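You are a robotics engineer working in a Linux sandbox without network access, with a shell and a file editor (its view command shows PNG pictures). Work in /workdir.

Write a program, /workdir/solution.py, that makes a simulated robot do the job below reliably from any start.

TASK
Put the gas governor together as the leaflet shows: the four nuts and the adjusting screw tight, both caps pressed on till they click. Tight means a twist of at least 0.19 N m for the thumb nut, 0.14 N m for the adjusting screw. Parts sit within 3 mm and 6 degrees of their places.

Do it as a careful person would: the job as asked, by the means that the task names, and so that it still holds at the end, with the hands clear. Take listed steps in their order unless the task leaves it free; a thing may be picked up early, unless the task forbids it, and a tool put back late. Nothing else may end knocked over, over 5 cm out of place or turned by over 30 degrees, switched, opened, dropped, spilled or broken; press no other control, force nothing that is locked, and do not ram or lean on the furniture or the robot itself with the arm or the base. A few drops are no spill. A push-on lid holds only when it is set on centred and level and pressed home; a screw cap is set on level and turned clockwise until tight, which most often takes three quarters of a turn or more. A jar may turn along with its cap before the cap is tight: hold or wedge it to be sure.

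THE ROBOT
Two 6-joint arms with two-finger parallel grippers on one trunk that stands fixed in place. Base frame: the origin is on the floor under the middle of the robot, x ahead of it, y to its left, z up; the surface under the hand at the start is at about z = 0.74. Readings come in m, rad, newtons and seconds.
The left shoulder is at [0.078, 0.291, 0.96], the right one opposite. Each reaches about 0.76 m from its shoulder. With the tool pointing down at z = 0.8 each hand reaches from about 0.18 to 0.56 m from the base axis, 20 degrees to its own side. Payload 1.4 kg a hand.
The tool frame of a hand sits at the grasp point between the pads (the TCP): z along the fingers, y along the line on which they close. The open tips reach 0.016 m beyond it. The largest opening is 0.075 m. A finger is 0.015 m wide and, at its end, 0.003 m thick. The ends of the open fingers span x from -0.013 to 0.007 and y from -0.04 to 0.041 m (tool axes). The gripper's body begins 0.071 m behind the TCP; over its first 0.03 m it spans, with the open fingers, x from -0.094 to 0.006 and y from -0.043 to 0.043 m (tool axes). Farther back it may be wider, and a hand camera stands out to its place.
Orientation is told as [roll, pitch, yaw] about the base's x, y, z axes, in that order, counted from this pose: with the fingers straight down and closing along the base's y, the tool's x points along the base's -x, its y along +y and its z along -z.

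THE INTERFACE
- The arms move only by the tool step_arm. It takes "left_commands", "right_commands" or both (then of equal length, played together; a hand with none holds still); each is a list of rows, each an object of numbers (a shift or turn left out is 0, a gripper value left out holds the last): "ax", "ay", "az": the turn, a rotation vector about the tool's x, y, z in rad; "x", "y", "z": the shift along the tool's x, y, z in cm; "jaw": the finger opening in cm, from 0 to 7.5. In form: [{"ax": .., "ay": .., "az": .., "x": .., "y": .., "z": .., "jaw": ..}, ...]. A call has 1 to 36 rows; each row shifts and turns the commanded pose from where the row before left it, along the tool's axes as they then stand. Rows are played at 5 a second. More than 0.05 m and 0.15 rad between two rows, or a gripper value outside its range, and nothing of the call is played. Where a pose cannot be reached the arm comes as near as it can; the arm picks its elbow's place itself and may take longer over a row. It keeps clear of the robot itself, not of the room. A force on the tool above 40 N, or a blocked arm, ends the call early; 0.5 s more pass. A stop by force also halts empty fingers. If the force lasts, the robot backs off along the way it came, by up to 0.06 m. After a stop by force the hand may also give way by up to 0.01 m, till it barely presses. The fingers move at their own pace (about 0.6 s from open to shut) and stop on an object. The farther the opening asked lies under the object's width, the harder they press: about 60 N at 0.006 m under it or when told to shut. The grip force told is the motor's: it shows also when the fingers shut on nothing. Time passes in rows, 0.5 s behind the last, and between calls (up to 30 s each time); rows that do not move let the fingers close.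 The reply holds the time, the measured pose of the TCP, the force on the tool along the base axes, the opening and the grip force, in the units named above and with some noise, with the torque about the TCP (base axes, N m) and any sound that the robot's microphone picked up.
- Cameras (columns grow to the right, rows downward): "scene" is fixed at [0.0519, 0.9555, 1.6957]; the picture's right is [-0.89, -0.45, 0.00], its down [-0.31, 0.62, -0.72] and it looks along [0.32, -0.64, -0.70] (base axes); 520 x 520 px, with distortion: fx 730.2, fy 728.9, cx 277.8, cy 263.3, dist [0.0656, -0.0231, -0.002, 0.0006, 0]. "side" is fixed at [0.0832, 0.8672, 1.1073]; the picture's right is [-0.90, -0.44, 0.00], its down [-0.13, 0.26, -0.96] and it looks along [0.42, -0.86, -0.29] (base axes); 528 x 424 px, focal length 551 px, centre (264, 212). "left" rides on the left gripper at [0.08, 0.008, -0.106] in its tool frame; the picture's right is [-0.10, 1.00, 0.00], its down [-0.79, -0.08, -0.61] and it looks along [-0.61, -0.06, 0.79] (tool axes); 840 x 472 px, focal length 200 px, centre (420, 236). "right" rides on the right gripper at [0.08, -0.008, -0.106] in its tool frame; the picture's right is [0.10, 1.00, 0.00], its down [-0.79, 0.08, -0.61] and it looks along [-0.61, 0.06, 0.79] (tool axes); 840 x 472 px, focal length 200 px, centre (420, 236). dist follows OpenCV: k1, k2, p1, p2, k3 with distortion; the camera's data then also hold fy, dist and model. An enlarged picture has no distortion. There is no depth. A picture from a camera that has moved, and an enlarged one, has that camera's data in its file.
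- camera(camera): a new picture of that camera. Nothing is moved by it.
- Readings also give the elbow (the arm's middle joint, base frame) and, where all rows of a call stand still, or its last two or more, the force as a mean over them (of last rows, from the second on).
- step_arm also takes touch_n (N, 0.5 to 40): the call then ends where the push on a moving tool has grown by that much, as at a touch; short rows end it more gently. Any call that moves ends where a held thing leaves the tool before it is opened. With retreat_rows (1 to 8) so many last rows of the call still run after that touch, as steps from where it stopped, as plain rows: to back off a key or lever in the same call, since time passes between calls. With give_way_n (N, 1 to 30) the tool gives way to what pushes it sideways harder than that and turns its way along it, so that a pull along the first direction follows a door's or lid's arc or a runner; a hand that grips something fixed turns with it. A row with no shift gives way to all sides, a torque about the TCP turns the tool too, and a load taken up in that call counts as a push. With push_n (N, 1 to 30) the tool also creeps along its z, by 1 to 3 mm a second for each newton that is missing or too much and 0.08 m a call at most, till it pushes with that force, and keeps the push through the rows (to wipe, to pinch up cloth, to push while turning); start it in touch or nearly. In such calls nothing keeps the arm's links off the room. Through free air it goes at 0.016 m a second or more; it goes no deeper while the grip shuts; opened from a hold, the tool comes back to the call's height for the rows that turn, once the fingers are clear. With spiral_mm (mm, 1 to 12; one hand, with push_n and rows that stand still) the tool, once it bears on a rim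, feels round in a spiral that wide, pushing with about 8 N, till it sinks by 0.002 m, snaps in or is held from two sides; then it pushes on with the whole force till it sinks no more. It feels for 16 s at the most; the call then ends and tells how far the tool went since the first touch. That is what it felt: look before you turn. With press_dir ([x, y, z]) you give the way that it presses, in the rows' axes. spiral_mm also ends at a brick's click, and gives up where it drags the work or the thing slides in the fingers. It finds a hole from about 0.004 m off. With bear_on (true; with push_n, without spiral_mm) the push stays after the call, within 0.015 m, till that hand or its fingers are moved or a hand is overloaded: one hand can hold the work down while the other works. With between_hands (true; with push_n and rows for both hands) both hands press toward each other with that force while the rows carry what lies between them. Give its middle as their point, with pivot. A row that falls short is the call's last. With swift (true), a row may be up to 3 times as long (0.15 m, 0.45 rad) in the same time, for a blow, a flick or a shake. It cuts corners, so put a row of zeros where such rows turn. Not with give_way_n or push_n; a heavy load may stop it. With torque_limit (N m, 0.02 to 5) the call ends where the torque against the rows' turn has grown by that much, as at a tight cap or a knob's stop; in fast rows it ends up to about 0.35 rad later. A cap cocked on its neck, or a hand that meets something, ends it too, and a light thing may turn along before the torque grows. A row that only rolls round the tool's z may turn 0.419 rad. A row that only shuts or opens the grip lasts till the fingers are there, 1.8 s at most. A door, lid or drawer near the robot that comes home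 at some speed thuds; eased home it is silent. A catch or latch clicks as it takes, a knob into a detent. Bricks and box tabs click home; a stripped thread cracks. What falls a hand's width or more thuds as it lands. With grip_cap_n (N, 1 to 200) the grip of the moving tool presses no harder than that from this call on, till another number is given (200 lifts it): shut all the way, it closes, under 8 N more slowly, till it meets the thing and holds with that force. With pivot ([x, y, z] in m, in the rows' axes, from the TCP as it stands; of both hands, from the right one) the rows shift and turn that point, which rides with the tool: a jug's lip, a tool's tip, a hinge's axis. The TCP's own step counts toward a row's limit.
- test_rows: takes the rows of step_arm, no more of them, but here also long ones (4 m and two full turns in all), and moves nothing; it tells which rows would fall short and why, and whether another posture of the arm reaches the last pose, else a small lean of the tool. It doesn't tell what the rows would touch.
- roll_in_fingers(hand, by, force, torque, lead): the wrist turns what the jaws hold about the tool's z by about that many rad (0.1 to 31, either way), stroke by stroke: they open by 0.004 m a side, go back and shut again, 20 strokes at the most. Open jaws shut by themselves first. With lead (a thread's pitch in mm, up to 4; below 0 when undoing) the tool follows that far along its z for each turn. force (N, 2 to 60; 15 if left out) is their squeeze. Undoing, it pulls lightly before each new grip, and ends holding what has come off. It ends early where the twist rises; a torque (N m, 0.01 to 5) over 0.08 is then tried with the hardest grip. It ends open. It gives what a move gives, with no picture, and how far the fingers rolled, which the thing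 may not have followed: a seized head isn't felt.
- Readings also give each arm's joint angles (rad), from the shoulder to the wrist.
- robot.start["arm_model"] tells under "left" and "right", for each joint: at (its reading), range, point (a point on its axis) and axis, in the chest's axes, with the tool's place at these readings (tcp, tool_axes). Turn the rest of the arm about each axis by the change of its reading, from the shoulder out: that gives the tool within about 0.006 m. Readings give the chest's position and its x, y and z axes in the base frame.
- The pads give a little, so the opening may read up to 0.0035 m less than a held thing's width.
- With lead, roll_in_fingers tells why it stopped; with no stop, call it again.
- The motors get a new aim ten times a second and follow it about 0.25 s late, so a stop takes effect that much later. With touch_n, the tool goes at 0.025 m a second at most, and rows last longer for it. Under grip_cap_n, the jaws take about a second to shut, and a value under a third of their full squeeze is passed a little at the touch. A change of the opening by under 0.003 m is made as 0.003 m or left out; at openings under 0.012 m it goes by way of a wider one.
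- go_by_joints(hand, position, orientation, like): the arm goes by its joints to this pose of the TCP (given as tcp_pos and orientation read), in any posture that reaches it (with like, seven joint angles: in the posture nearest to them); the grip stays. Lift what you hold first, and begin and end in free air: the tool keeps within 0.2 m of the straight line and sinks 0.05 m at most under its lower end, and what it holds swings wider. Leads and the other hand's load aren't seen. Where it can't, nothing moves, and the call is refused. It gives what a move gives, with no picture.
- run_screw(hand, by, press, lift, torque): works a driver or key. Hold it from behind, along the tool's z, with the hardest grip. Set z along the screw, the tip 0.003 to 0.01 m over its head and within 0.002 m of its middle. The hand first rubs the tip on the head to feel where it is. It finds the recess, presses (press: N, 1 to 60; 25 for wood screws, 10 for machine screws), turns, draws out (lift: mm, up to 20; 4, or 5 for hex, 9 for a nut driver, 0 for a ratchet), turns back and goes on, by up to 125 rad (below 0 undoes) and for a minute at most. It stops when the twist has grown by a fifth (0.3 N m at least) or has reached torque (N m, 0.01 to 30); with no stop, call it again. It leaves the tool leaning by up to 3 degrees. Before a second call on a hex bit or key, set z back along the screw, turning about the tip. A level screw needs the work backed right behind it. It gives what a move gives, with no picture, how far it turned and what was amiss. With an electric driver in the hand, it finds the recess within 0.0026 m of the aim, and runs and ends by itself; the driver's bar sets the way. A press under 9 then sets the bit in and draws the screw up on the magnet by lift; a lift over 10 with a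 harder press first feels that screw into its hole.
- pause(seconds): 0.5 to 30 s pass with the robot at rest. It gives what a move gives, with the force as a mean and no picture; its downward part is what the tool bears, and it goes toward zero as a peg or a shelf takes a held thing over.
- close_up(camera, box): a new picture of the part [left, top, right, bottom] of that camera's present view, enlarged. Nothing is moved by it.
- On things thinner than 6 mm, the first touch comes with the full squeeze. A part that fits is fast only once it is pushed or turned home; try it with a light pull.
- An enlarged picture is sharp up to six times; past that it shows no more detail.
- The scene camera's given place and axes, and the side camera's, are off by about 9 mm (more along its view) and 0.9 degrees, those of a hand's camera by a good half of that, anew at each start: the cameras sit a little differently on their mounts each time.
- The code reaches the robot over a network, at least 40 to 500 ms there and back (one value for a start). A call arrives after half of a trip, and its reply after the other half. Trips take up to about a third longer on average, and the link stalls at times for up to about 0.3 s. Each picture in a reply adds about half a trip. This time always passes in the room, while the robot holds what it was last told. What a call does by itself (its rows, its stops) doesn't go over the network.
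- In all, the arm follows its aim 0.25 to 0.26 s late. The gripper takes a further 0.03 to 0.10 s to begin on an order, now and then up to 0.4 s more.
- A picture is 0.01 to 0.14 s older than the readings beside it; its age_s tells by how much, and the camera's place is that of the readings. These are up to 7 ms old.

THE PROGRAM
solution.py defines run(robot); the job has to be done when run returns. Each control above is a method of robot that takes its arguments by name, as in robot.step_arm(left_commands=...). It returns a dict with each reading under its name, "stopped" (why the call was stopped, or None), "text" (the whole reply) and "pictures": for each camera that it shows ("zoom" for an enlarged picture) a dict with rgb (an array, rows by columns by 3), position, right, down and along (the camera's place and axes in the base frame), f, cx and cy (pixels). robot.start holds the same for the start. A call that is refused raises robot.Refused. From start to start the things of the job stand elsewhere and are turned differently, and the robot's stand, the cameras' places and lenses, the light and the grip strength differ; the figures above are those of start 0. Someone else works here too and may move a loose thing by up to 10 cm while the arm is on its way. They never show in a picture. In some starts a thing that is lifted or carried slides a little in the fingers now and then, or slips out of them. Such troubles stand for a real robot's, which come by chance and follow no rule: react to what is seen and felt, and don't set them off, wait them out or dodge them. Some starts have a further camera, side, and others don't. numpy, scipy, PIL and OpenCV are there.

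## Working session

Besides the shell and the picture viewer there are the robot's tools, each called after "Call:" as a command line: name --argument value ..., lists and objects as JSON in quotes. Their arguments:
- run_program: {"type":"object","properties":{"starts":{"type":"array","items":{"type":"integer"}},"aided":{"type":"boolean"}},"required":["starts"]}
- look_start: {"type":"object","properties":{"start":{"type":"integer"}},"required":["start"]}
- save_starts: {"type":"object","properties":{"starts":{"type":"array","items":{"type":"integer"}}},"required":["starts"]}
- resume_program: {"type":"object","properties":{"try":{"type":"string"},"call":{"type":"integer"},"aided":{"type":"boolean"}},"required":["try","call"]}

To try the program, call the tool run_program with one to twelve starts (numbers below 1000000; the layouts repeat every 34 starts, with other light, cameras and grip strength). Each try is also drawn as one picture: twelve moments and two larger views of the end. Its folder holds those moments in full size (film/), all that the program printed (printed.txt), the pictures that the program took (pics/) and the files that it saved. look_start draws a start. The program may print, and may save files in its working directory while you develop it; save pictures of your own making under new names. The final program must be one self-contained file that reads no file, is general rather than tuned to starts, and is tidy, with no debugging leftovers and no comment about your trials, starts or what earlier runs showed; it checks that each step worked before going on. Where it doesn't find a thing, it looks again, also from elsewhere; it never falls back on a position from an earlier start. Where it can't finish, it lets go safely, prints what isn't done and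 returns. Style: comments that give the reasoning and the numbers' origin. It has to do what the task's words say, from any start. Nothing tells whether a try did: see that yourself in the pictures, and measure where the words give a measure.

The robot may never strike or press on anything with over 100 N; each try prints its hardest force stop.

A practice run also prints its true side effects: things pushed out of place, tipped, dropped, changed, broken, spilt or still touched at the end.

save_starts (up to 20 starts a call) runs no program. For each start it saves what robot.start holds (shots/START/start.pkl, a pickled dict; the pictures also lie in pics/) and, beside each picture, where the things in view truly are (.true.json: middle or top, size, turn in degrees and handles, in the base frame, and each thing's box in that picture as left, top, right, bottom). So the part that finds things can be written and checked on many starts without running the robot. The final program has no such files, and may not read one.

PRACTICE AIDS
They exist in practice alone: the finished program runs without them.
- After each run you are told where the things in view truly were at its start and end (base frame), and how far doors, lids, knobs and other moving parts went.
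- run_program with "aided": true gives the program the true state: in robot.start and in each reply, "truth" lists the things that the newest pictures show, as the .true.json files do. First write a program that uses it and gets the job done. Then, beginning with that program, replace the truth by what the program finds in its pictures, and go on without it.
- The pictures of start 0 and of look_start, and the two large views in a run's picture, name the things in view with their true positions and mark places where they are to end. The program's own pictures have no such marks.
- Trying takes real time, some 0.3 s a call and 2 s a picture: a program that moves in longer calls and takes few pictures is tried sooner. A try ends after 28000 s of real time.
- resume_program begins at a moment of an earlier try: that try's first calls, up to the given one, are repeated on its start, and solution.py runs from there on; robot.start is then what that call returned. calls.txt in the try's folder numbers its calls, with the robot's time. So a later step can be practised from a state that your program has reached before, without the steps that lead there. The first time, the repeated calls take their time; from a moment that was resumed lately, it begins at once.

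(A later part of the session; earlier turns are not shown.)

```bash
cd /workdir && cat src/50_bench.py src/60_handling.py
```

```text
# ---------------------------------------------------------------- what stands on the bench

class Thing:
    def __init__(self, name, pose=None):
        self.name, self.shape, self.pose = name, SHAPES[name], pose

    @property
    def posts(self):
        posts = np.array(self.shape.posts, float)
        return np.insert(self.pose @ posts[:, [0, 1, 3]], 2, posts[:, 2], 1)


def clearance(points, things):
    """The least room that points have beside or above things; negative where they are in one."""
    if not things:
        return 1000.0
    posts = np.vstack([thing.posts for thing in things])
    low, high = points.min(0), points.max(0)
    posts = posts[np.all(abs(posts[:, :2] - (low + high)[:2] / 2) < (high - low)[:2] / 2 + posts[:, 2:3] + 40, 1)]
    points = points[points[:, 2] < posts[:, 3].max(initial=0) + 40]
    beside = np.hypot(points[:, :1] - posts[:, 0], points[:, 1:2] - posts[:, 1]) - posts[:, 2]
    return np.maximum(beside, points[:, 2:] - posts[:, 3]).min(initial=40.0)


def mat_tone(tones):
    """The mat's tone in a picture: it is the only green thing, with a green excess of 0.13 to 0.25."""
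    green = (tones[..., 0] > 0.07) & (tones[..., 0] < 0.45) & (abs(tones[..., 1] + 0.03) < 0.25)
    return np.median(tones[green], 0) if green.any() else np.array([0.18, 0.0, 4.7])


def is_mat(tones, mat):
    """Grey things lack all of the mat's green excess, so the line is drawn half way. Shadows keep it."""
    off = tones - mat
    return (np.hypot(off[..., 0], 0.6 * off[..., 1]) < 0.45 * mat[0]) & (off[..., 2] > -1.0) & (off[..., 2] < 0.5)


class Plan:
    """The bench from above. Seen from several sides, only a thing's own footprint never shows mat."""

    CELL = 2.0
    POINTS = np.moveaxis(np.mgrid[41:900:CELL, -759:760:CELL, TABLE:TABLE + 1], 0, -1)[:, :, 0]

    def __init__(self, views):
        seen, bare = np.zeros((2, *self.POINTS.shape[:2]))
        for view in views:
            pixels = view.project(self.POINTS).astype(np.float32)
            hand = view.covered(*[pose @ block for gripper, pose in view.blockers for block in gripper.blocks()])
            hand = cv2.dilate(hand.astype(np.uint8), np.ones((7, 7), np.uint8))
            offset = self.POINTS - view.camera.t
            steep = -offset[..., 2] / np.linalg.norm(offset, axis=2)
            shown = (view.within(pixels, 1) & (offset @ view.camera.R[:, 2] > 50) & (steep > 0.45)
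                     & (cv2.remap(hand, pixels, None, cv2.INTER_NEAREST) == 0))
            tones = cv2.remap(view.tones, pixels, None, cv2.INTER_LINEAR)
            weight = shown * steep ** 5  # an error in the camera's angle tells most in a flat view
            seen += weight
            bare += weight * is_mat(tones, mat_tone(tones[shown]))
        labels, _ = ndimage.label(bare > 0.4 * seen)
        mat = labels == np.bincount(labels.ravel(), labels.ravel() > 0).argmax()
        self.covered = self.opened(~mat, 3)

    @classmethod
    def depth(cls, mask):
        """How far each cell lies inside the mask."""
        return cls.CELL * cv2.distanceTransform(mask.astype(np.uint8), cv2.DIST_L2, cv2.DIST_MASK_PRECISE)

    @classmethod
    def opened(cls, mask, radius):
        """What a disc can sweep inside the mask."""
        return mask & (cls.depth(cls.depth(mask) <= radius) <= radius + cls.CELL)

    @classmethod
    def cells(cls, points):
        index = np.round((np.asarray(points)[..., :2] - cls.POINTS[0, 0, :2]) / cls.CELL).astype(int)
        return tuple(np.moveaxis(np.clip(index, 0, np.array(cls.POINTS.shape[:2]) - 1), -1, 0))

    @classmethod
    def under(cls, things, margin):
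        mask = np.zeros(cls.POINTS.shape[:2], np.uint8)
        for x, y, radius, _ in (post for thing in things for post in thing.posts):
            cv2.circle(mask, tuple(int(i) for i in cls.cells([x, y]))[::-1], round((radius + margin) / cls.CELL), 1, -1)
        return mask > 0

    def islands(self, known, radius, least):
        """Middles of the covered patches, other than `known` things, that are too narrow for a disc of
        this radius, measure `least` mm2 or more, and have mat round most of their rim."""
        left = self.opened(self.covered & ~self.under(known, 7), 3)
        labels, _ = ndimage.label(self.opened(left & ~self.opened(left, radius), 3))
        found = []
        for label, box in enumerate(ndimage.find_objects(labels), 1):
            box = tuple(slice(max(0, side.start - 4), side.stop + 4) for side in box)
            patch = labels[box] == label
            rim = ndimage.binary_dilation(patch, iterations=3) & ~ndimage.binary_dilation(patch)
            if patch.sum() * self.CELL ** 2 >= least and self.covered[box][rim].mean() < 0.35:
                found.append(self.POINTS[box][patch].mean(0))
        return found


class Bench:
    """The things of the job, and the room round them. A thing that has to be looked for has no pose."""

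    def __init__(self):
        self.things = [Thing(name) for name in SHAPES for _ in range(4 if name == 'thumb nut' else 1)]
        self.body = self.things[0]  # mounted parts leave the list and are added to its shape
        self.on_mat = self.unblocked = np.full(Plan.POINTS.shape[:2], 100.0)

    def chart(self, plan, bases):
        """Notes how far each cell is from the mat's bounds, and from what stands on it: leaflet, bins, strays."""
        known = plan.under(self.others(), 7)
        labels, _ = ndimage.label(plan.covered & ~plan.opened(plan.covered & ~known, 25))
        mat = ~plan.covered | known | np.isin(labels, np.setdiff1d(labels[known], 0))

        def hull(cells):
            corners = cv2.convexHull(np.array(cells, np.int32)[:, ::-1].copy())
            return cv2.fillConvexPoly(np.zeros(mat.shape, np.uint8), corners, 1) > 0
        # Between the bench's edge and the robot there is only air.
        air = hull(np.vstack([np.argwhere(mat), np.transpose(plan.cells(bases))])) & ~hull(np.argwhere(mat))
        blocked = plan.opened(~(mat | air), 6)
        self.on_mat, self.unblocked = plan.depth(mat), plan.depth(~blocked) - plan.depth(blocked)

    def room(self, points):
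        """The least room to the furniture. The bins are 120 mm high; the leaflet is higher but leans back."""
        return (self.unblocked[Plan.cells(points)] + 0.45 * np.maximum(points[:, 2] - TABLE - 130, 0)).min()

    def vacated(self, plan, *but):
        """Things at whose places the plan shows bare mat."""
        return [thing for thing in self.others(*but) if not plan.covered[plan.under([thing], 0)].mean() > 0.1]

    def others(self, *things):
        return [thing for thing in self.things if thing.pose and thing not in things]

    def missing(self):
        return [thing for thing in self.things if not thing.pose]

    def ceiling(self, but=None):
        return TABLE + 16 + max([0] + [thing.shape.height for thing in self.things if thing is not but])


# ---------------------------------------------------------------- picking up and setting down

class Lost(Trouble):
    """A thing is not where it was thought to be. Its pose is dropped, so that it is looked for."""

    def __init__(self, thing, how='is not where it was'):
        super().__init__(f'the {thing.name} {how}')
        thing.pose = None


# For each part: its width where it is gripped, the height of the fingertips over its foot, and the
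# squeeze (N). The tips stay just above any shoulder, and high enough to clear the governor.
HOLDS = {
    'body': (6.0, 50.0, 200), 'filter ring': (36.0, 25.0, 25), 'valve spindle': (8.0, 35.5, 40),
    'diaphragm': (26.8, 5.0, 3), 'spring': (24.0, 22.0, 25), 'spring button': (26.0, 5.5, 25),
    'cover': (36.0, 36.0, 200), 'thumb nut': (24.0, 4.0, 30), 'adjusting screw': (24.0, 13.5, 30),
    'dust cap': (43.0, 11.0, 25), 'test point cap': (15.0, 7.0, 25),
}
SOFT = ['diaphragm']
BEAM = 172.0  # the beam that carries the arms ends just short of this x
TILTS = np.radians([0, 12, 22, 30, 37, 43, 48])  # beyond the last one the camera meets the bench


class Grasp:
    def __init__(self, arm, thing, at, heading, tilt, gap):
        width, tip, self.squeeze = HOLDS[thing.name]
        self.arm, self.thing, self.tilt, self.opening = arm, thing, tilt, width + 2 * gap
        self.rise = thing.shape.height - tip + 14
        # The part's axis crosses the pads 5 mm behind their tips, whose lower corner is at `tip`.
        axes = pointing_down(heading, tilt)
        spot = thing.pose @ [*at, tip + 5 * math.cos(tilt) + 6 * math.sin(tilt)]
        self.grip = Pose(spot - axes @ [0, 0, Gripper.TIP - 5], axes).inv() @ thing.pose
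        self.room = self.score = None

    @property
    def pose(self):
        return self.thing.pose @ self.grip.inv()


class Handler:
    def __init__(self, robot):
        self.link = Link(robot)
        self.arms = [Arm(self.link, 'left'), Arm(self.link, 'right')]
        self.bench = Bench()
        self.reserved = []  # stand-ins for places that have to stay free
        self.active = None

    # moving about

    def other(self, arm):
        return self.arms[arm is self.arms[0]]

    def move(self, arm, pose, **options):
        if arm.held is self.bench.body:
            options.setdefault('stride', 9)  # any faster, and it swings round the stud that it hangs from
        if arm.line(pose, **options)['stopped']:
            self.feel(arm)
            raise Trouble(f'the {arm.name} arm met something on its way')

    def feel(self, arm):
        """Checks by the jaws' opening that a held thing is still between them."""
        self.link.rest()
        thing = arm.held
        if thing and not -3 < HOLDS[thing.name][0] - arm.opening < max(3.5, 0.35 * HOLDS[thing.name][0]):
            arm.held = None
            raise Lost(thing, 'is not in the fingers')

    def above(self, arm, pose, ceiling=None):
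        """The pose lifted until the fingers and their load clear everything on the bench."""
        lowest = (pose @ [0, 0, Gripper.TIP])[2] - 5
        if arm.held:
            load = pose @ arm.grip
            lowest = min(lowest, load.t[2] - arm.held.shape.radius * math.sin(load.lean))
        return arm.drawn_in(pose.raised(max(0.0, (ceiling or self.bench.ceiling(arm.held)) - lowest)))

    def travel(self, arm, goal, opening=None):
        """Goes up, across and down, after getting the other arm out of the way."""
        if self.active not in (None, arm):
            self.park(self.active)
        self.active = arm
        for leg, pose in enumerate([self.above(arm, arm.pose), self.above(arm, goal), goal]):
            step = arm.pose.inv() @ pose
            if np.linalg.norm(step.t) > 4 or np.linalg.norm(rotvec(step.R)) > 0.03:
                self.move(arm, pose, opening=opening if leg else None)
        if opening is not None and abs(arm.opening - opening) > 2:
            arm.jaws(opening)

    def park(self, arm):
        self.active = None
        self.travel(arm, Pose([250, 430 * arm.side, 950], pointing_down(0.6 * arm.side)))
        self.active = None

    def room(self, arm, pose, opening, rise, things, bend=BEND):
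        """The least room that the hand has at a pose and on its way there from above; negative if
        a joint comes within 2 degrees of its limit, or the elbow is bent by less than `bend`."""
        hover = pose.raised(rise)
        if min(arm.margin(pose), arm.margin(hover)) < 0.035 or min(arm.bend(pose), arm.bend(hover)) < bend:
            return -100.0
        hull = Gripper(opening).hull()
        points, top = pose @ hull, self.above(arm, hover)
        path = np.vstack([points, hover.moved((top.t - hover.t) / 2) @ hull, hover @ hull])
        camera = points[hull[:, 0] > 40]
        return min(clearance(path, things), camera[:, 2].min() - TABLE, points[:, 0].min() - BEAM,
                   self.bench.room(points))

    def grasps(self, thing, arms, tilts, things, bend=BEND):
        """All ways to take a thing that leave the hand 3 mm of room, the best first."""
        found = []
        for arm in arms:
            if thing.name == 'body':
                # It hangs level from a stud only if the jaws close along the line to its middle.
                ways = [(stud, thing.pose.yaw + math.atan2(stud[1], stud[0]) + side * math.pi / 2 + slack)
                        for stud in STUDS for side in (1, -1) for slack in (0, -0.2, 0.2)]
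            else:
                ways = [((0, 0), arm.bearing(thing.pose.t) + turn) for turn in np.radians(np.arange(-105, 106, 15))]
            for at, heading in ways:
                roll = abs(wrap(heading - arm.bearing(thing.pose.t)))
                for tilt in tilts if arm.distance(thing.pose.t) < 740 else ():
                    grasp = Grasp(arm, thing, at, heading, tilt, 6.0)
                    room = grasp.room = self.room(arm, grasp.pose, grasp.opening, grasp.rise, things, bend)
                    if room > 3:
                        grasp.score = (min(room, 14) + 40 * min(arm.margin(grasp.pose), 0.12)
                                       + 25 * min(arm.bend(grasp.pose), 0.8) - 12 * tilt - 1.5 * roll)
                        found.append(grasp)
        return sorted(found, key=lambda grasp: -grasp.score)

    # seeing

    def observe(self, arm, thing, reach=20.0):
        """Measures a standing thing afresh. Its height is left free, as the arm is a few mm off in that too."""
        shape = thing.shape
        view = arm.look(thing.pose @ [0, 0, shape.height / 2], math.hypot(shape.radius, shape.height / 2) + reach / 2)
        others = [(other.shape, other.pose) for other in self.bench.others(thing, arm.held)]
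        if arm.held and arm.held is not thing:
            others.append((arm.held.shape, arm.pose @ arm.grip))
        fit = locate(view, shape, standing(thing.pose.t, thing.pose.yaw, thing.pose.t[2]), reach,
                     [5, 5, 2, 0.006, 0.006, 0.1 if shape.symmetry else 1e-4], others,
                     yaws=(-0.05, 0, 0.05) if shape.symmetry else (0,), ranges=(0.975, 1, 1.025), level=True)
        log('observe', thing.name, fit, fit.pose.t - thing.pose.t, view, [(shape, fit.pose, others)])  #DBG
        if fit.support < 0.38:
            raise Lost(thing)
        moved = np.linalg.norm(fit.pose.t - thing.pose.t)
        thing.pose = Pose(fit.pose.t, about_z(fit.pose.yaw))
        return moved

    def glance(self, arm):
        """Before the hand goes down: a thing that has left its place may now be in the way."""
        for thing in self.bench.vacated(Plan([arm.look()]), arm.held):
            raise Lost(thing)

    def inspect(self, arm):
        """Measures how the held thing lies in the fingers."""
        thing, shape = arm.held, arm.held.shape
        self.feel(arm)
        expected = arm.pose @ arm.grip
        if thing.name in SOFT:
            shape = shape.squashed(unit(arm.grip.R[1] * [1, 1, 0]), min(1.0, (arm.opening + 0.2) / HOLDS[thing.name][0]))
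        view = arm.look(expected @ [0, 0, shape.height / 2], math.hypot(shape.radius, shape.height / 2) + 3)
        fit = locate(view, shape, expected, 7, [2, 2, 1.5, 0.03, 0.03, 0.1 if shape.symmetry else 1e-4],
                     yaws=(-0.05, 0, 0.05) if shape.symmetry else (0,), ranges=(0.98, 1, 1.02))
        seen = arm.pose.inv() @ fit.pose
        log('inspect', thing.name, fit, np.r_[seen.t - arm.grip.t, np.degrees(rotvec(seen.R @ arm.grip.R.T))], view, [(shape, fit.pose)])  #DBG
        if fit.support < 0.4:
            raise Trouble(f'the {thing.name} has shifted in the fingers')
        arm.grip = seen

    # taking and leaving

    def pick(self, grasp):
        arm, thing = grasp.arm, grasp.thing
        self.travel(arm, self.above(arm, grasp.pose.raised(grasp.rise)), grasp.opening)
        self.glance(arm)
        self.move(arm, grasp.pose.raised(grasp.rise))
        if self.observe(arm, thing) > 12:
            raise Trouble(f'the {thing.name} has moved')
        arm.settle(grasp.pose.raised(grasp.rise - 8), 0.8)
        self.observe(arm, thing, 6)
        if arm.settle(grasp.pose, 0.8, stride=4, touch_n=10)['stopped']:
            self.move(arm, arm.pose.raised(grasp.rise))
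            raise Lost(thing, 'or something near it stopped the fingers')
        arm.jaws(0, grip_cap_n=grasp.squeeze)
        rd(arm, 'shut')  #DBG
        arm.held, arm.grip = thing, arm.pose.inv() @ thing.pose
        self.move(arm, arm.pose.raised(12), stride=4)
        self.inspect(arm)

    def release(self, arm, gap=4.0):
        """Opens a little and draws the fingers straight up, clear of the thing."""
        thing, (width, tip, _) = arm.held, HOLDS[arm.held.name]
        thing.pose, arm.held = arm.pose @ arm.grip, None
        arm.jaws(max(width + 2 * gap, 15))
        self.move(arm, arm.drawn_in(arm.pose.raised(thing.shape.height - tip + 14)), stride=8)

    def lower(self, arm, pose, force):
        """Sinks slowly toward a pose until something bears `force`. Returns how far above it the tool ends.
        The joints' friction can pass for a touch, so one counts only if the next try gets no farther."""
        for _ in range(6):
            before = arm.pose.t[2]
            stopped = arm.line(pose, stride=1.5, touch_n=force)['stopped']
            rd(arm, 'lower')  #DBG
            if arm.pose.t[2] < pose.t[2] + 1 or arm.pose.t[2] > before - (0.8 if stopped else 0.1):
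                break
        return arm.pose.t[2] - pose.t[2]

    def set_down(self, arm, place):
        thing = arm.held
        self.travel(arm, self.above(arm, place @ arm.grip.inv()))
        self.glance(arm)
        self.move(arm, (place @ arm.grip.inv()).raised(12))
        self.inspect(arm)
        arm.settle((place @ arm.grip.inv()).raised(7), 1.5)
        self.lower(arm, (place @ arm.grip.inv()).raised(-8), 9 if thing.name == 'body' else 4)
        self.release(arm)
        thing.pose = standing(thing.pose.t, thing.pose.yaw)
        self.observe(arm, thing)

    def free_place(self, arm, grip, thing, takers, strict):
        """Where `arm`, with this grip, can set a thing down: best, or if `strict` only, where one of
        `takers` gets it from above, some 350 mm from its base. None if there is no place."""
        things = self.bench.others(thing) + self.reserved
        posts = np.vstack([other.posts for other in things] + [np.zeros(4)])
        spots = np.mgrid[245:640:15, -560:560:15].reshape(2, -1).T.astype(float)
        free = (np.linalg.norm(spots[:, None] - posts[:, :2], axis=2) - posts[:, 2]).min(1)
        free = np.minimum(free, self.bench.on_mat[Plan.cells(spots)]) - thing.shape.radius
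        reach = np.min([abs(np.linalg.norm(spots - taker.base, axis=1) - 355) for taker in takers], 0)
        stretch = np.linalg.norm(spots - arm.base, axis=1) - 450
        cost = (4 * np.maximum(45 - free, 0) + 3 * np.maximum(reach - 70, 0) + 3 * np.maximum(stretch, 0)
                + 0.2 * np.linalg.norm(spots - thing.pose.t[:2], axis=1))
        good = (free > 16) & (stretch < 170) & (reach < (125 if strict else 250))
        width, tip, _ = HOLDS[thing.name]
        for spot in spots[good][np.argsort(cost[good])][:250]:
            for turn in (0, 0.4, -0.4, 0.8, -0.8, 1.3, -1.3):
                place = standing(spot, arm.bearing(spot) + turn - heading_of(grip.inv()))
                if self.room(arm, place @ grip.inv(), width + 8, thing.shape.height - tip + 14, things) > 7:
                    # The place is only known to some mm, so the taker needs room to spare.
                    if not strict or any(grasp.room > 8 for grasp in
                                         self.grasps(Thing(thing.name, place), takers, TILTS[:1], things, BEND + 0.15)):
                        return place
                    break
        return None

    def shift(self, thing, takers, strict):
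        """Brings a thing to a free place, with the hand tilted if need be. Returns whether there was a way."""
        grasps = self.grasps(thing, self.arms, TILTS, self.bench.others(thing), 0.0)
        for grasp in sorted({(grasp.arm, grasp.tilt): grasp for grasp in reversed(grasps)}.values(),
                            key=lambda grasp: -grasp.score):
            place = self.free_place(grasp.arm, grasp.grip, thing, takers, strict)
            if place:
                say('shift', thing.name, thing.pose.t[:2], place.t[:2], grasp.arm.name, round(math.degrees(grasp.tilt)))  #DBG
                self.pick(grasp)
                self.set_down(grasp.arm, place)
                return True
        return False

    def free(self, thing):
        """Moves a neighbour that keeps the hands from a thing. Returns whether there was one."""
        near = [other for other in self.bench.others(thing, self.bench.body)
                if np.linalg.norm(other.pose.t - thing.pose.t) < 160 + other.shape.radius]
        self.reserved.append(Thing('cover', thing.pose))
        try:
            return any(self.grasps(thing, self.arms, TILTS, self.bench.others(thing, other), 0.0)
                       and self.shift(other, self.arms, False) for other in near)
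        finally:
            self.reserved.pop()

    def fetch(self, thing, takers):
        """Returns the one of `takers` that then holds the thing from straight above."""
        for _ in range(4):
            grasps = self.grasps(thing, takers, TILTS[:1], self.bench.others(thing))
            if grasps:
                self.pick(grasps[0])
                return grasps[0].arm
            if not (self.shift(thing, takers, True) or self.shift(thing, takers, False) or self.free(thing)):
                break
        raise Trouble(f'the {thing.name} could not be brought within reach')
```

```bash
cd /workdir && cat src/70_survey.py src/80_assembly.py
```

```text
# ---------------------------------------------------------------- finding the things

# Survey poses: the TCP's distance from the arm's base, its height, the tool's tilt, and bearings
# (outward is positive). The near ring sees the bench's front edge, the far one stays above the leaflet.
SCAN = [(280, 965, 0.0, (0.5, -0.15, -0.8)), (445, 1030, 0.35, (-0.75, -0.2, 0.35))]
# Calibration views of the body: the camera's distance from the arm's base, bearing, height and twist.
# They differ in every joint, so that the joints' errors can be told apart.
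SIGHTS = [(210, 0, 1040, 0), (290, 0.35, 1000, 0.8), (290, -0.3, 990, -0.8), (230, -0.7, 1000, 0.8),
          (300, -0.7, 1010, -0.8), (280, -0.4, 980, 0), (330, 0.1, 1020, 0.3)]
FREE = [40, 40, 40, 0.1, 0.1, 0.1]  # sigmas of a fit that leaves the whole pose open
QUARTERS = [Pose(R=about_z(k * math.pi / 2)) for k in range(4)]


def quarter_scores(view, shape, pose):
    """The body's block looks alike after each quarter turn. The ports' edges tell two of the four
    from the others, and the colour of the brass nipple (or its red cap) tells those two apart."""
    nipple = [[NIPPLE[0] + 2 * math.cos(a), 2 * math.sin(a), z] for a in range(6) for z in (47, 50, 53)]
    tones = view.tones
    warmth = tones[..., 1] - mat_tone(tones)[1]
    scores = []
    for turned in (pose @ quarter for quarter in QUARTERS):
        pixels = view.project(turned @ nipple)
        u, v = pixels[view.within(pixels)].astype(int).T
        shown = len(u) and view.unhidden(turned @ [[*NIPPLE, NIPPLE_TOP + 8]], [(shape, turned)] + view.blockers)[0]
        scores.append(refine(view, shape, turned, FREE).support + 0.2 * (warmth[v, u].mean() if shown else 0.1))
    return np.array(scores)


class Surveyor(Handler):
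    def scan(self, swerve=0.0):
        """Takes each arm through the survey poses, and yields its views."""
        for arm in sorted(self.arms, key=lambda arm: arm is not self.active):
            for distance, height, tilt, bearings in SCAN:
                for bearing in arm.side * (np.array(bearings) + swerve):
                    place = arm.base + distance * np.array([math.cos(bearing), math.sin(bearing)])
                    self.travel(arm, Pose([*place, height], pointing_down(bearing, tilt)), 75)
                    yield arm.look()

    def overviews(self):
        """The fixed camera sees the whole bench unless an arm is in its way; then the hands look round."""
        for swerve in (0, 0.25):
            for arm in self.arms:
                self.park(arm)
            picture = self.link.robot.camera(camera='scene')['pictures']['scene']
            yield View(picture, camera_of(picture))
            yield from self.scan(swerve)

    def spot_body(self, view):
        """Tries the body's outline all over the bench, in tiles small enough to keep its perspective."""
        half = 0.1 * (view.camera.t[2] - TABLE) + 15
        spots = np.mgrid[190 + half:740:2 * half, half - 600:600:2 * half].reshape(2, -1).T
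        fits = [locate(view, self.bench.body.shape, standing(spot), half + 5, [30, 30, 5, 0.01, 0.01, 0.1],
                       yaws=np.radians(np.arange(0, 180, 7.5)), keep=1, level=True)
                for spot in spots if view.within(view.project(standing(spot).t), -30)
                and np.linalg.norm(spot - view.camera.t[:2]) < 1.8 * (view.camera.t[2] - TABLE)]
        return max([fit for fit in fits if fit.shown > 200], key=lambda fit: fit.support, default=Fit(None, 0, 0))

    def calibrate_arm(self, arm, fixed):
        """Looks at the body from all round, and fits the arm's error to that. The first arm also settles
        where the body stands; for the second one that is `fixed`. Returns scores for its quarter turns."""
        body, sightings, scores = self.bench.body, [], np.zeros(4)
        arm.error = 0 * arm.error
        for distance, bearing, height, twist in SIGHTS:
            place = arm.base + distance * np.array([math.cos(bearing), arm.side * math.sin(bearing)])
            middle = body.pose @ [0, 0, 30]
            pose = arm.drawn_in(arm.aimed(np.array([*place, height]), middle, twist))
            if arm.margin(pose) < 0:
                continue
            self.travel(arm, pose, 75)
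            doubt = (1.2, 0.8, 0.4)[min(len(sightings), 2)]
            view = arm.look(middle, 75 + 55 * doubt)
            fit = locate(view, body.shape, body.pose, 70 * doubt, FREE, keep=3,
                         yaws=np.arange(-0.2, 0.21, 0.05 / doubt) * doubt, ranges=1 + np.arange(-5, 6) * 0.03 * doubt)
            fit = refine(view, body.shape, fit.pose, FREE, reach=3)
            log('calibrate', arm.name, fit, fit.pose.t - body.pose.t)  #DBG
            if fit.support > 0.5:
                before = arm.error
                sighting = arm.read, view.camera.inv() @ fit.pose
                pose, misfit = arm.calibrate(sightings + [sighting], body.pose, fixed)
                if misfit.max() > 6:  # in units of the joints' play
                    arm.error = before
                    say('misfit', misfit)  #DBG
                    continue
                body.pose = pose
                sightings.append(sighting)
                scores += quarter_scores(view, body.shape, fit.pose)
        if len(sightings) < 5:
            raise Lost(body)
        return scores

    def calibrate(self):
        """The readings are some degrees off; the body, being large and angular, shows by how much."""
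        body = self.bench.body
        for arm in self.arms:
            self.park(arm)
            arm.calibrate_mount()
        for view in self.overviews():
            fit = self.spot_body(view)
            log('spot', 'body', fit, fit.pose and fit.pose.t)  #DBG
            # Other things on the bench match up to a third of the body's outline.
            for _ in range(2 if fit.support > 0.38 else 0):
                body.pose = standing(fit.pose.t, fit.pose.yaw)
                near, far = sorted(self.arms, key=lambda arm: arm.distance(body.pose.t))
                try:
                    scores = self.calibrate_arm(near, False) + self.calibrate_arm(far, True)
                except Lost:
                    picture = self.link.robot.camera(camera='scene')['pictures']['scene']
                    fit = self.spot_body(View(picture, camera_of(picture)))
                    continue
                say('quarters', scores)  #DBG
                body.pose = body.pose @ QUARTERS[scores.argmax()]
                return
        raise Trouble('the body was not found')

    def face(self, spot, radius):
        """An arm whose camera has a near, steep and free view of a spot."""
        arm = self.active
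        if arm:
            camera = arm.camera(arm.read, arm.error)
            around = spot + [[x, y, z] for x in (-radius, radius) for y in (-radius, radius) for z in (0, radius)]
            seen = camera.inv() @ around
            if (np.linalg.norm(spot[:2] - camera.t[:2]) < 190 and camera.t[2] < TABLE + 280
                    and np.all(abs(seen[:, :2]) < seen[:, 2:] * [1.3, 1.1]) and np.all(seen[:, 1] < -0.13 * seen[:, 2])):
                return arm
        arm = min(self.arms, key=lambda arm: arm.distance(spot))
        place = spot + 95 * unit([*(arm.base - spot[:2]), 0]) + (self.bench.ceiling() - TABLE + 168) * UP
        place[0] = max(place[0], BEAM + 60)
        pose = arm.drawn_in(arm.aimed(place, spot))
        self.travel(arm, arm.drawn_in(arm.aimed(pose @ arm.mount.t, spot)), 75)
        return arm

    def examine(self, spot, things, radius):
        """Tells which of these things, if any, stands at a spot. If it was missing, its pose is noted."""
        arm = self.face(spot, radius)
        view = arm.look(spot + 0.4 * radius * UP, 1.4 * radius + 15)
        others = [(other.shape, other.pose) for other in self.bench.others()]
        found = []
        for thing in {thing.name: thing for thing in sorted(things, key=lambda thing: not thing.pose)}.values():
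            shape = thing.shape
            found.append((thing, locate(view, shape, standing(spot), 0.4 * radius + 10,
                                        [8, 8, 2.5, 0.008, 0.008, 0.1 if shape.symmetry else 1e-4], others,
                                        yaws=np.arange(0, min(shape.symmetry, math.pi) + 1e-3, 0.08),
                                        ranges=(0.96, 0.98, 1, 1.02, 1.04), level=True)))
        thing, fit = max(found, key=lambda item: item[1].support)
        log('examine', thing.name, fit, np.r_[fit.pose.t, sorted([item[1].support for item in found])[-2:]], view, [(thing.shape, fit.pose)])  #DBG
        if fit.support > 0.45 and not thing.pose:
            turn = quarter_scores(view, thing.shape, fit.pose).argmax() if thing is self.bench.body else 0
            thing.pose = standing(fit.pose.t, fit.pose.yaw) @ QUARTERS[turn]

    def survey(self, swerve=0.0):
        """Maps the bench, forgets things that have left their places, and looks for all that are missing."""
        plan = Plan(list(self.scan(swerve)))
        for thing in self.bench.vacated(plan):
            thing.pose = None
        for large, disc, least, radius in ((True, 90, 4000, 75), (False, 30, 50, 25)):
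            things = [thing for thing in self.bench.things if (thing.shape.radius > 40) == large]
            spots = [spot for spot in plan.islands(self.bench.others(), disc, least)
                     if spot[0] > BEAM and min(arm.distance(spot) for arm in self.arms) < 730]
            # Across the bench from the hand that is out; the next workplace begins at y = 570.
            for spot in sorted(spots, key=lambda spot: (abs(spot[1]) > 570, -spot[1] * self.active.side)):
                if not all(thing.pose for thing in things):
                    self.examine(spot, things, radius)
        self.bench.chart(plan, np.array([arm.base for arm in self.arms]))


# ---------------------------------------------------------------- putting it together

class Step:
    """A part and its place in the governor. Heights are those of its foot, in the body's frame: `entry`
    where it could first touch, `rest` where it is let go, `seat` where it ends."""

    def __init__(self, name, entry, rest, seat, at=(0, 0), turns=0, tips=None, twist=0.0):
        self.name, self.entry, self.rest, self.seat, self.at = name, entry, rest, seat, at
        self.turns, self.twist = turns, twist  # of a thread: till it seats, and the twist to end with
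        self.tips = tips or rest + HOLDS[name][1]  # how low the fingertips get
        self.placed = False
        self.turned = 0.0


def leaflet():
    """The steps in the leaflet's order; the nuts go crosswise, so that the diaphragm is clamped evenly.
    The twists are the task's plus 0.09 N m, twice the friction in the wrist's reading."""
    return [Step('filter ring', 39, 17, 12),  # the fingers do not fit into the bore; it drops the last bit
            Step('valve spindle', 45, 12, 12),
            Step('diaphragm', 70, 70, 46),  # even the lightest grip narrows it too much to pass the studs
            Step('spring', 65.5, 60, 60), Step('spring button', 98, 93, 93), Step('cover', 108, 48, 48),
            *[Step('thumb nut', 70, 60, 54, STUDS[k], turns=6, tips=59.5, twist=0.28) for k in (0, 2, 1, 3)],
            Step('adjusting screw', 118.5, 113, 108, turns=3, tips=125.5, twist=0.23),
            Step('test point cap', 54, 46, 43, NIPPLE), Step('dust cap', 133, 114, 111)]


class Assembler(Surveyor):
    def __init__(self, robot):
        super().__init__(robot)
        self.steps = leaflet()  # those still to do

    # where to work

    def hand_at(self, step, heading, tips, site=None):
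        return Pose((site or self.bench.body.pose) @ [*step.at, tips + Gripper.TIP], pointing_down(heading))

    def swing(self, arm, step, site=None):
        """The longest run of headings, clockwise, at which this hand has room for a step. It is empty
        if the arm cannot do the step: a thread needs at least 30 degrees."""
        site = site or self.bench.body.pose
        # Off the middle, the hand's back has to miss the cover's tube.
        things = [Thing('cover', site.raised(48))] if any(step.at) else []
        opening, rise = HOLDS[step.name][0] + 8, step.entry - step.rest + 10
        longest = run = []
        for heading in arm.bearing(site.t) + np.radians(np.arange(126, -127, -3)):
            room = self.room(arm, self.hand_at(step, heading, step.tips, site), opening, rise, things)
            run = run + [heading] if room > 3.5 else []
            longest = max(longest, run, key=len)
        return longest if len(longest) > (10 if step.turns else 2) else []

    def workers(self, step):
        """The arms that can do a step. Off the middle, one with much less room than the other is left out."""
        swings = [len(self.swing(arm, step)) for arm in self.arms]
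        return [arm for arm, swing in zip(self.arms, swings) if swing > (0.4 * max(swings) if any(step.at) else 0)]

    def suits(self, site, spare=0):
        """Whether all that is left can be done there, with `spare` more headings than it takes."""
        return all(any(len(self.swing(arm, step, site)) > (10 if step.turns else 2) + spare for arm in self.arms)
                   for step in reversed(self.steps))

    def sites(self):
        """Poses for the governor at which one arm can do every step, each with the things that stand in
        the way. Those that take the fewest things moved or passed from arm to arm come first."""
        body, bench = self.bench.body, self.bench
        parts = bench.others(body)
        places = np.array([part.pose.t[:2] for part in parts]).reshape(-1, 2)
        radii = np.array([part.shape.radius for part in parts])
        found = []
        for spot in np.mgrid[300:460:12, -500:501:12].reshape(2, -1).T.astype(float):
            near = [arm for arm in self.arms if arm.distance(spot) < 435]
            if bench.on_mat[Plan.cells(spot)] < 85 or bench.unblocked[Plan.cells(spot)] < 165:
                continue
            far = np.all([np.linalg.norm(places - arm.base, axis=1) > 470 for arm in near], 0)
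            # An arm cannot turn a nut that points straight at it. So a side faces the arm that works
            # alone, or the middle between the two; the nipple faces neither.
            facings = [arm.bearing(spot) for arm in near if 300 < arm.distance(spot) < 395] + [0.0] * (len(near) > 1)
            for yaw in [facing + k * math.pi / 2 for facing in facings for k in (0, 1, -1)]:
                posts = Thing('body', standing(spot, yaw)).posts
                if (standing(spot, yaw) @ np.insert(STUDS, 2, 0, 1))[:, 0].min() < BEAM + 95:
                    continue
                gaps = (np.linalg.norm(places[:, None] - posts[:, :2], axis=2) - posts[:, 2]).min(1) - radii
                cost = ((far | (gaps < 24)).sum() + np.clip(45 - gaps, 0, 21).sum() / 60
                        + np.linalg.norm(spot - body.pose.t[:2]) / 300)
                found.append((cost, standing(spot, yaw), [part for part, gap in zip(parts, gaps) if gap < 24]))
        return [site[1:] for site in sorted(found, key=lambda site: site[0])]

    def arrange(self):
        """Takes one step toward a better site: moves a part out of its way, or else the governor onto it."""
        body = self.bench.body
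        grasps = self.grasps(body, self.arms, TILTS, self.bench.others(body), 0.0)[:40]
        fast = []  # parts for which no other place was found
        for site, in_the_way in self.sites():
            things = self.bench.others(body, *in_the_way)
            grasp = next((grasp for grasp in grasps if not set(fast) & set(in_the_way)
                          and self.room(grasp.arm, site @ grasp.grip.inv(), 14, grasp.rise, things) > 7), None)
            if grasp and self.suits(site, 4):
                say('site', site.t, round(math.degrees(site.yaw)), grasp.arm.name, round(math.degrees(grasp.tilt)), [t.name for t in in_the_way])  #DBG
                if not in_the_way:
                    self.reserved = []
                    self.pick(grasp)
                    return self.set_down(grasp.arm, site)
                self.reserved = [Thing('body', site)]
                if self.shift(in_the_way[0], [min(self.arms, key=lambda arm: arm.distance(site.t))], False):
                    return
                fast.append(in_the_way[0])
        self.reserved = []
        if not (self.shift(body, self.arms, True) or self.free(body)):
            raise Trouble('the body cannot be brought to a place where the hands can work on it')

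    # setting parts in

    def set_in(self, arm, step):
        """Lowers the held part to where it rests in the governor, and lets go."""
        body, part = self.bench.body, arm.held
        swing = self.swing(arm, step)
        heading = swing[len(swing) // 2]

        def tool(height):
            yaw = heading - heading_of(arm.grip.inv())
            if part.shape.symmetry:
                yaw += wrap(body.pose.yaw - yaw, part.shape.symmetry)
            return Pose(body.pose @ [*step.at, height], about_z(yaw)) @ arm.grip.inv()

        # A square part hides the governor, which is then measured from 110 mm to the side.
        aside = np.zeros(3)
        if part.shape.symmetry:
            aside = max((110 * side * tool(0).R[:, 1] for side in (1, -1)),
                        key=lambda shift: min(arm.margin(tool(step.entry + 8).moved(shift)), 0.1) + shift[0] / 5000)
        for _ in range(3):
            self.travel(arm, self.above(arm, tool(step.entry + 8).moved(aside)))
            self.inspect(arm)
            self.observe(arm, body)
            self.travel(arm, tool(step.entry + 8))
            self.inspect(arm)
            for _ in range(3):
                arm.settle(tool(step.entry + 4), 0.7)
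                if part.shape.symmetry or self.observe(arm, body, 6) < 0.7:
                    break
            short = self.lower(arm, tool(step.rest - 3), 5)
            say('ends', step.name, (body.pose.inv() @ arm.pose @ arm.grip).t, step.rest)  #DBG
            if short > 6 and part.name not in SOFT:
                # The fits leave half a mm of play, and the arm comes to rest up to twice that off.
                arm.play([arm.read] * 36, push_n=6, spiral_mm=3, press_dir=[float(v) for v in -UP @ arm.read.R])
                short = arm.pose.t[2] - tool(step.rest - 3).t[2]
                say('spiral', step.name, (body.pose.inv() @ arm.pose @ arm.grip).t, step.rest)  #DBG
            if short < 6:
                self.release(arm, 3)
                self.bench.things.remove(part)
                step.placed = True
                return
            self.move(arm, tool(step.entry + 8), stride=4)
        raise Trouble(f'the {part.name} does not go in')

    def height_of(self, arm, step):
        """How high a part that was set in sits at its highest, by a picture; None if it does not show."""
        body, shape = self.bench.body, SHAPES[step.name]
        view = arm.look(body.pose @ [*step.at, step.seat + shape.height / 2], shape.radius + shape.height / 2 + 12)
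        others = [(body.shape, body.pose)]
        fits = []
        for height in np.arange(step.seat, step.entry + 1, 2.0):
            pose = body.pose @ Pose([*step.at, height])
            fits.append(refine(view, shape, pose, [0.6, 0.6, 3, 0.05, 0.05, 0.02], others, reach=1.2))
        fit = max(fits, key=lambda fit: fit.support * (fit.shown > 20))
        pose = body.pose.inv() @ fit.pose
        log('height', step.name, fit, np.r_[pose.t, step.seat, math.degrees(pose.lean)], view, [(shape, fit.pose, others)])  #DBG
        return pose.t[2] + shape.radius * math.sin(pose.lean) if fit.support > 0.3 else None

    def press(self, arm, step, force):
        """Pushes on the middle of a part's top with the shut fingertips."""
        swing, height = self.swing(arm, step), SHAPES[step.name].height
        heading = swing[len(swing) // 2]
        arm.jaws(0, grip_cap_n=10)
        arm.settle(self.hand_at(step, heading, step.rest + height + 6), 0.7)
        self.lower(arm, self.hand_at(step, heading, step.seat + height - 2 - force), force)
        self.move(arm, arm.drawn_in(self.hand_at(step, heading, step.entry + height + 8)), opening=30)

    # threads

    def run_down(self, arm, step):
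        """Spins a nut or the screw down in light strokes, as many turns as its thread is long."""
        swing, width = self.swing(arm, step), HOLDS[step.name][0]
        self.travel(arm, self.hand_at(step, swing[0], step.entry + 18), width + 8)
        arm.jaws(width + 8, grip_cap_n=18)
        while step.turned < 2 * math.pi * step.turns - 0.2:
            self.observe(arm, self.bench.body, 6)
            arm.settle(self.hand_at(step, swing[0], step.tips), 0.8, stride=6)
            rows, checked = [], step.turned
            while step.turned < min(2 * math.pi * step.turns - 0.2, checked + 12):
                angle = min(swing[0] - swing[-1], 2 * math.pi * step.turns - 0.1 - step.turned)
                path = [arm.as_read(self.hand_at(step, heading, step.tips))
                        for heading in np.linspace(swing[0], swing[0] - angle, math.ceil(angle / 0.4) + 1)]
                # The arm lags by a row, so each way ends with a row that stands still.
                stroke = [width - 2.5, *path[1:], path[-1], width + 8, *path[-2::-1], path[0]]
                if len(rows + stroke) > 36:
                    self.strokes(arm, rows)
                    rows = []
                rows += stroke
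                step.turned += angle
            self.strokes(arm, rows)

    def strokes(self, arm, rows):
        if arm.play(rows, swift=True)['stopped']:
            raise Trouble('the hand was stopped while it turned')

    def tighten(self, arm, step):
        """Turns on in small steps with the hardest grip until the wrist feels the twist."""
        swing, width = self.swing(arm, step), HOLDS[step.name][0]
        headings = np.arange(swing[0], max(swing[-1], swing[0] - 1.6), -0.1)
        for _ in range(math.ceil(7 / (headings[0] - headings[-1]))):
            self.observe(arm, self.bench.body, 6)
            arm.settle(self.hand_at(step, swing[0], step.tips), 0.6, stride=6)
            arm.jaws(0, grip_cap_n=200)
            if abs(arm.opening - width) > 4:
                raise Trouble(f'the {step.name} is not between the fingers')
            path, twists = [arm.as_read(self.hand_at(step, heading, step.tips)) for heading in headings], [0.0]
            for before, after in zip(path, path[1:]):
                twists.append(arm.play([after] * 4, origin=before)['%s_moment' % arm.name][2])
                if np.mean(twists[-2:]) > step.twist or twists[-1] > step.twist + 0.08:
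                    break
            else:
                twists.append(0)
            say('twists', np.array(twists))  #DBG
            arm.jaws(width + 8)
            if twists[-1]:
                return
        raise Trouble(f'the {step.name} does not get tight')

    # the job

    def do(self, step):
        body = self.bench.body
        arms = self.workers(step)
        if not step.placed:
            part = min((thing for thing in self.bench.others() if thing.name == step.name),
                       key=lambda thing: min(arm.distance(thing.pose.t) for arm in arms))
            self.link.heard = ''
            arms = [self.fetch(part, arms)]
            self.set_in(arms[0], step)
        arm = arms[0]
        if step.turns:
            self.height_of(arm, step);check(self, step)  #DBG
            self.run_down(arm, step)
            check(self, step)  #DBG
            self.tighten(arm, step)
            self.move(arm, arm.drawn_in(arm.pose.raised(25)), stride=8)
        elif step.name.endswith('cap'):
            for force in (10, 16, 24):
                self.press(arm, step, force)
                if 'snap' in self.link.heard:
                    break
            else:
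                raise Trouble(f'the {step.name} does not click')
        height = self.height_of(arm, step)
        check(self, step)  #DBG
        if step.name in SOFT and not (height and height < step.seat + 4):
            self.press(arm, step, 5)
            height = self.height_of(arm, step)
            check(self, step)  #DBG
        body.shape = body.shape.plus(SHAPES[step.name], (*step.at, step.seat))

    def recover(self):
        """After trouble: stands whatever is in the fingers on the bench, and lifts the hands."""
        for arm in self.arms:
            if arm.held:
                self.set_down(arm, self.free_place(arm, arm.grip, arm.held, [arm], False) or arm.held.pose)

    def assemble(self):
        self.calibrate()
        troubles = 0
        while self.steps:
            try:
                for swerve in (0, 0.2, -0.2):
                    if self.bench.missing():
                        self.survey(swerve)
                        check_survey(self)  #DBG
                if self.bench.missing():
                    raise Trouble('not found: ' + ', '.join(thing.name for thing in self.bench.missing()))
                dump(self)  #DBG
                if self.suits(self.bench.body.pose):
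                    say('STEP', self.steps[0].name, self.link.reply['time_s'])  #DBG
                    self.do(self.steps[0])
                    del self.steps[0]
                    troubles = 0
                else:
                    self.arrange()
            except Trouble as trouble:
                say('TROUBLE', trouble, self.link.reply['time_s'])  #DBG
                troubles += 1
                if troubles > 3:
                    raise
                self.recover()
        for arm in self.arms:
            self.park(arm)
```

```bash
cd /workdir && cat dev/dbg.py dev/main.py dev/build.py dev/resume.py dev/e10.py tools/sum.sh; ls runs/029_start7 | head -30
```

```text
import pickle as _pk, time as _time, os as _os, traceback as _tb
from PIL import Image as _Im
np.set_printoptions(precision=2,suppress=True,linewidth=170,floatmode='fixed')
NAMES={'governor body':'body','governor cover':'cover'}
def overlay(view,items):
    im=view.rgb.copy()
    for shape,pose,*others in items:
        pts,_=view.visible_edges(shape,pose,others[0] if others else ())
        for u,w in view.project(pose@pts):
            if abs(u)<3000 and abs(w)<3000: cv2.circle(im,(int(round(u*8)),int(round(w*8))),9,(255,0,255),-1,cv2.LINE_AA,3)
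    return im
_N=[0];_LOG=[None];_T={};_H=[None]
def say(*a):
    if _LOG[0] is None: _LOG[0]=open('log.txt','w',buffering=1)
    print(*a,file=_LOG[0])
def log(tag,name,fit,delta,view=None,items=()):
    _N[0]+=1
    say('#%d'%_N[0],tag,name,'%.2f/%d'%(fit.support,fit.shown),delta)
    if view is not None:
        _os.makedirs('dbg',exist_ok=True)
        _Im.fromarray(overlay(view,items)).save('dbg/%03d.jpg'%_N[0],quality=80)
def rd(a,tag=''):
    r=a.link.reply
    say('t%.0f'%r['time_s'],a.name[0],tag,'p',a.pose.t,'F',a.reading('wrist_force'),'w%.1f g%.0f'%(a.opening,a.reading('grasp_force')),(r['stopped'] or '')[:60])
_call=Link.call
def _logged(self,control,**a):
    r=_call(self,control,**a)
    for l in r['text'].split('\n'):
        if not l.startswith(('time_s','left','right','chest','stopped')) and l.strip() and 'mean' not in l: say('  >> t%.0f'%r['time_s'],l[:200])
    if r['stopped'] and 'changed by as much' not in r['stopped']: say('  STOP t%.0f'%r['time_s'],r['stopped'][:200])
    return r
Link.call=_logged
def truth_now(H):
    if 'truth' not in H.link.robot.start: return []
    T=H.link.robot.camera(camera=(H.active or H.arms[0]).name)['truth']
    return [dict(t,name=NAMES.get(t['name'],t['name'])) for t in T]
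def check(H,step):
    T=truth_now(H);b=[t for t in T if t['name']=='body'] or [t for t in T if t['name']=='cover']
    if not b: return
    b=b[0];P=standing(np.array(b['centre'][:2])*1000,math.radians(b['yaw']))
    c=[(P.inv()@[*np.array(t['centre'][:2])*1000,1000*t['foot_top_z'][0]],t) for t in T if t['name']==step.name]
    if not c: return say('TRUE',step.name,'hidden')
    p,t=min(c,key=lambda c:np.linalg.norm(c[0][:2]-step.at))
    say('TRUE',step.name,np.round(p-[*step.at,0]),'seat',step.seat,'tilt',t['tilt'],'rel %.0f'%math.degrees(wrap(math.radians(t['yaw']-b['yaw']))),'body',P.t[:2],b['yaw'])
def check_survey(H):
    say('surveyed',H.link.reply['time_s'],[(t.name,t.pose and np.round(t.pose.t[:2]).tolist()) for t in H.bench.things])
def dump(H):
    link=H.link;_os.makedirs('state',exist_ok=True)
    st=dict(arms=[(a.mount.t,a.mount.R,a.error,a.lens) for a in H.arms],things=[(t.name,t.pose and (t.pose.t,t.pose.R)) for t in H.bench.things],
        maps=(H.bench.on_mat.astype('f2'),H.bench.unblocked.astype('f2')),active=H.active and H.active.name,steps=[(s.placed,s.turned) for s in H.steps],t=link.reply['time_s'])
    _pk.dump(st,open('state/%04d.pkl'%link.reply['time_s'],'wb'))
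def restore(robot):
    import zlib,base64
    D=_pk.loads(zlib.decompress(base64.b64decode(STATE)))
    H=Assembler.__new__(Assembler);H.link=Link(robot);H.bench=Bench();H.reserved=[];H.arms=[]
    for name,(t,R,e,lens) in zip(('left','right'),D['arms']):
        a=Arm.__new__(Arm);a.link,a.name,a.side=H.link,name,1 if name=='left' else -1
        a.base=np.array([60.,300.*a.side]);a.mount=Pose(t,R);a.error=np.array(e);a.lens=lens;a.held=a.grip=None;H.arms.append(a)
    H.active={'left':H.arms[0],'right':H.arms[1],None:None}[D['active']]
    H.bench.things=[Thing(n,p and Pose(*p)) for n,p in D['things']];b=H.bench.body=H.bench.things[0]
    H.bench.on_mat,H.bench.unblocked=[cv2.resize(m.astype('f4')*2,None,fx=3,fy=3)[1:,1:][:430,:760] for m in D['maps']]
    S=leaflet();k=len(S)-len(D['steps']);H.steps=S[k:]
    for s in S[:k]: b.shape=b.shape.plus(SHAPES[s.name],(*s.at,s.seat))
    for s,(p,t) in zip(H.steps,D['steps']): s.placed,s.turned=p,t
    H.calibrate=lambda:None;H.link.call('pause',seconds=.5)
    return H
def run(robot):
    t0=_time.time();H=Assembler(robot)
    try: H.assemble();say('DONE',H.link.reply['time_s'],'real',round(_time.time()-t0))
    except Exception as e:
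        say('FAILED',repr(e),H.link.reply['time_s'],'real',round(_time.time()-t0));say(_tb.format_exc()[-900:])
"""python3 dev/build.py [exp.py ...]: joins src/*.py (and experiments) into solution.py; with no experiment the #DBG lines go"""
import glob,sys
txt=''.join(open(f).read() for f in sorted(glob.glob('/workdir/src/[0-9]*.py')))
clean=''.join(l for l in txt.splitlines(True) if not l.rstrip().endswith('#DBG'))
open('/workdir/dev/sol.py','w').write(clean)
for f in sys.argv[1:]: txt+='\n'+open(f).read()
open('/workdir/solution.py','w').write(txt if sys.argv[1:] else clean)
"""python3 dev/resume.py RUN TIME : writes dev/_state.py from the dump at that time, prints the call number"""
import sys,re,pickle,zlib,base64,glob,numpy as np
run,t=sys.argv[1],int(sys.argv[2])
f=min(glob.glob(f'/workdir/runs/{run}/state/*.pkl'),key=lambda f:abs(int(f[-8:-4])-t))
D=pickle.load(open(f,'rb'));D['maps']=[np.clip(m[::3,::3]/2,-120,120).astype('i1') for m in D['maps']]
calls=[l.split() for l in open(f'/workdir/runs/{run}/calls.txt') if re.match(r'\s*\d+ ',l)]
print([' '.join(c) for c in calls if abs(float(c[1])-D['t'])<1.2],D['t'],len(D['steps']))
open('/workdir/dev/_state.py','w').write('STATE=%r\n'%base64.b64encode(zlib.compress(pickle.dumps(D))))
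def run(robot):
    H=restore(robot);a=H.arms[0]
    c0=Link.call
    def c(self,control,**k):
        r=c0(self,control,**k)
        if control=='step_arm': say('t%.0f'%r['time_s'],'J',np.array(r['left_joint angles']),'inv',inverse(a.read,a.base),'p',a.pose.t,'lean %.1f'%math.degrees(math.acos(-a.pose.R[2,2])),[l for l in r['text'].split('\n') if 'short' in l])
        return r
    Link.call=c
    say(robot.start.get('arm_model',{}).get('left'))
    try: H.do(H.steps[0])
    except Trouble as e: say(e)
#!/bin/bash
# usage: sum.sh RUN [pattern]
for d in runs/$1_start*; do echo "== $d"; grep -E "${2:-^(TROUBLE|FAILED|DONE|  STOP|spiral|twists)}" $d/log.txt | cut -c1-${3:-150}; done
calls.txt
dbg
film
film.png
log.txt
pics
printed.txt
solution.py
state
```

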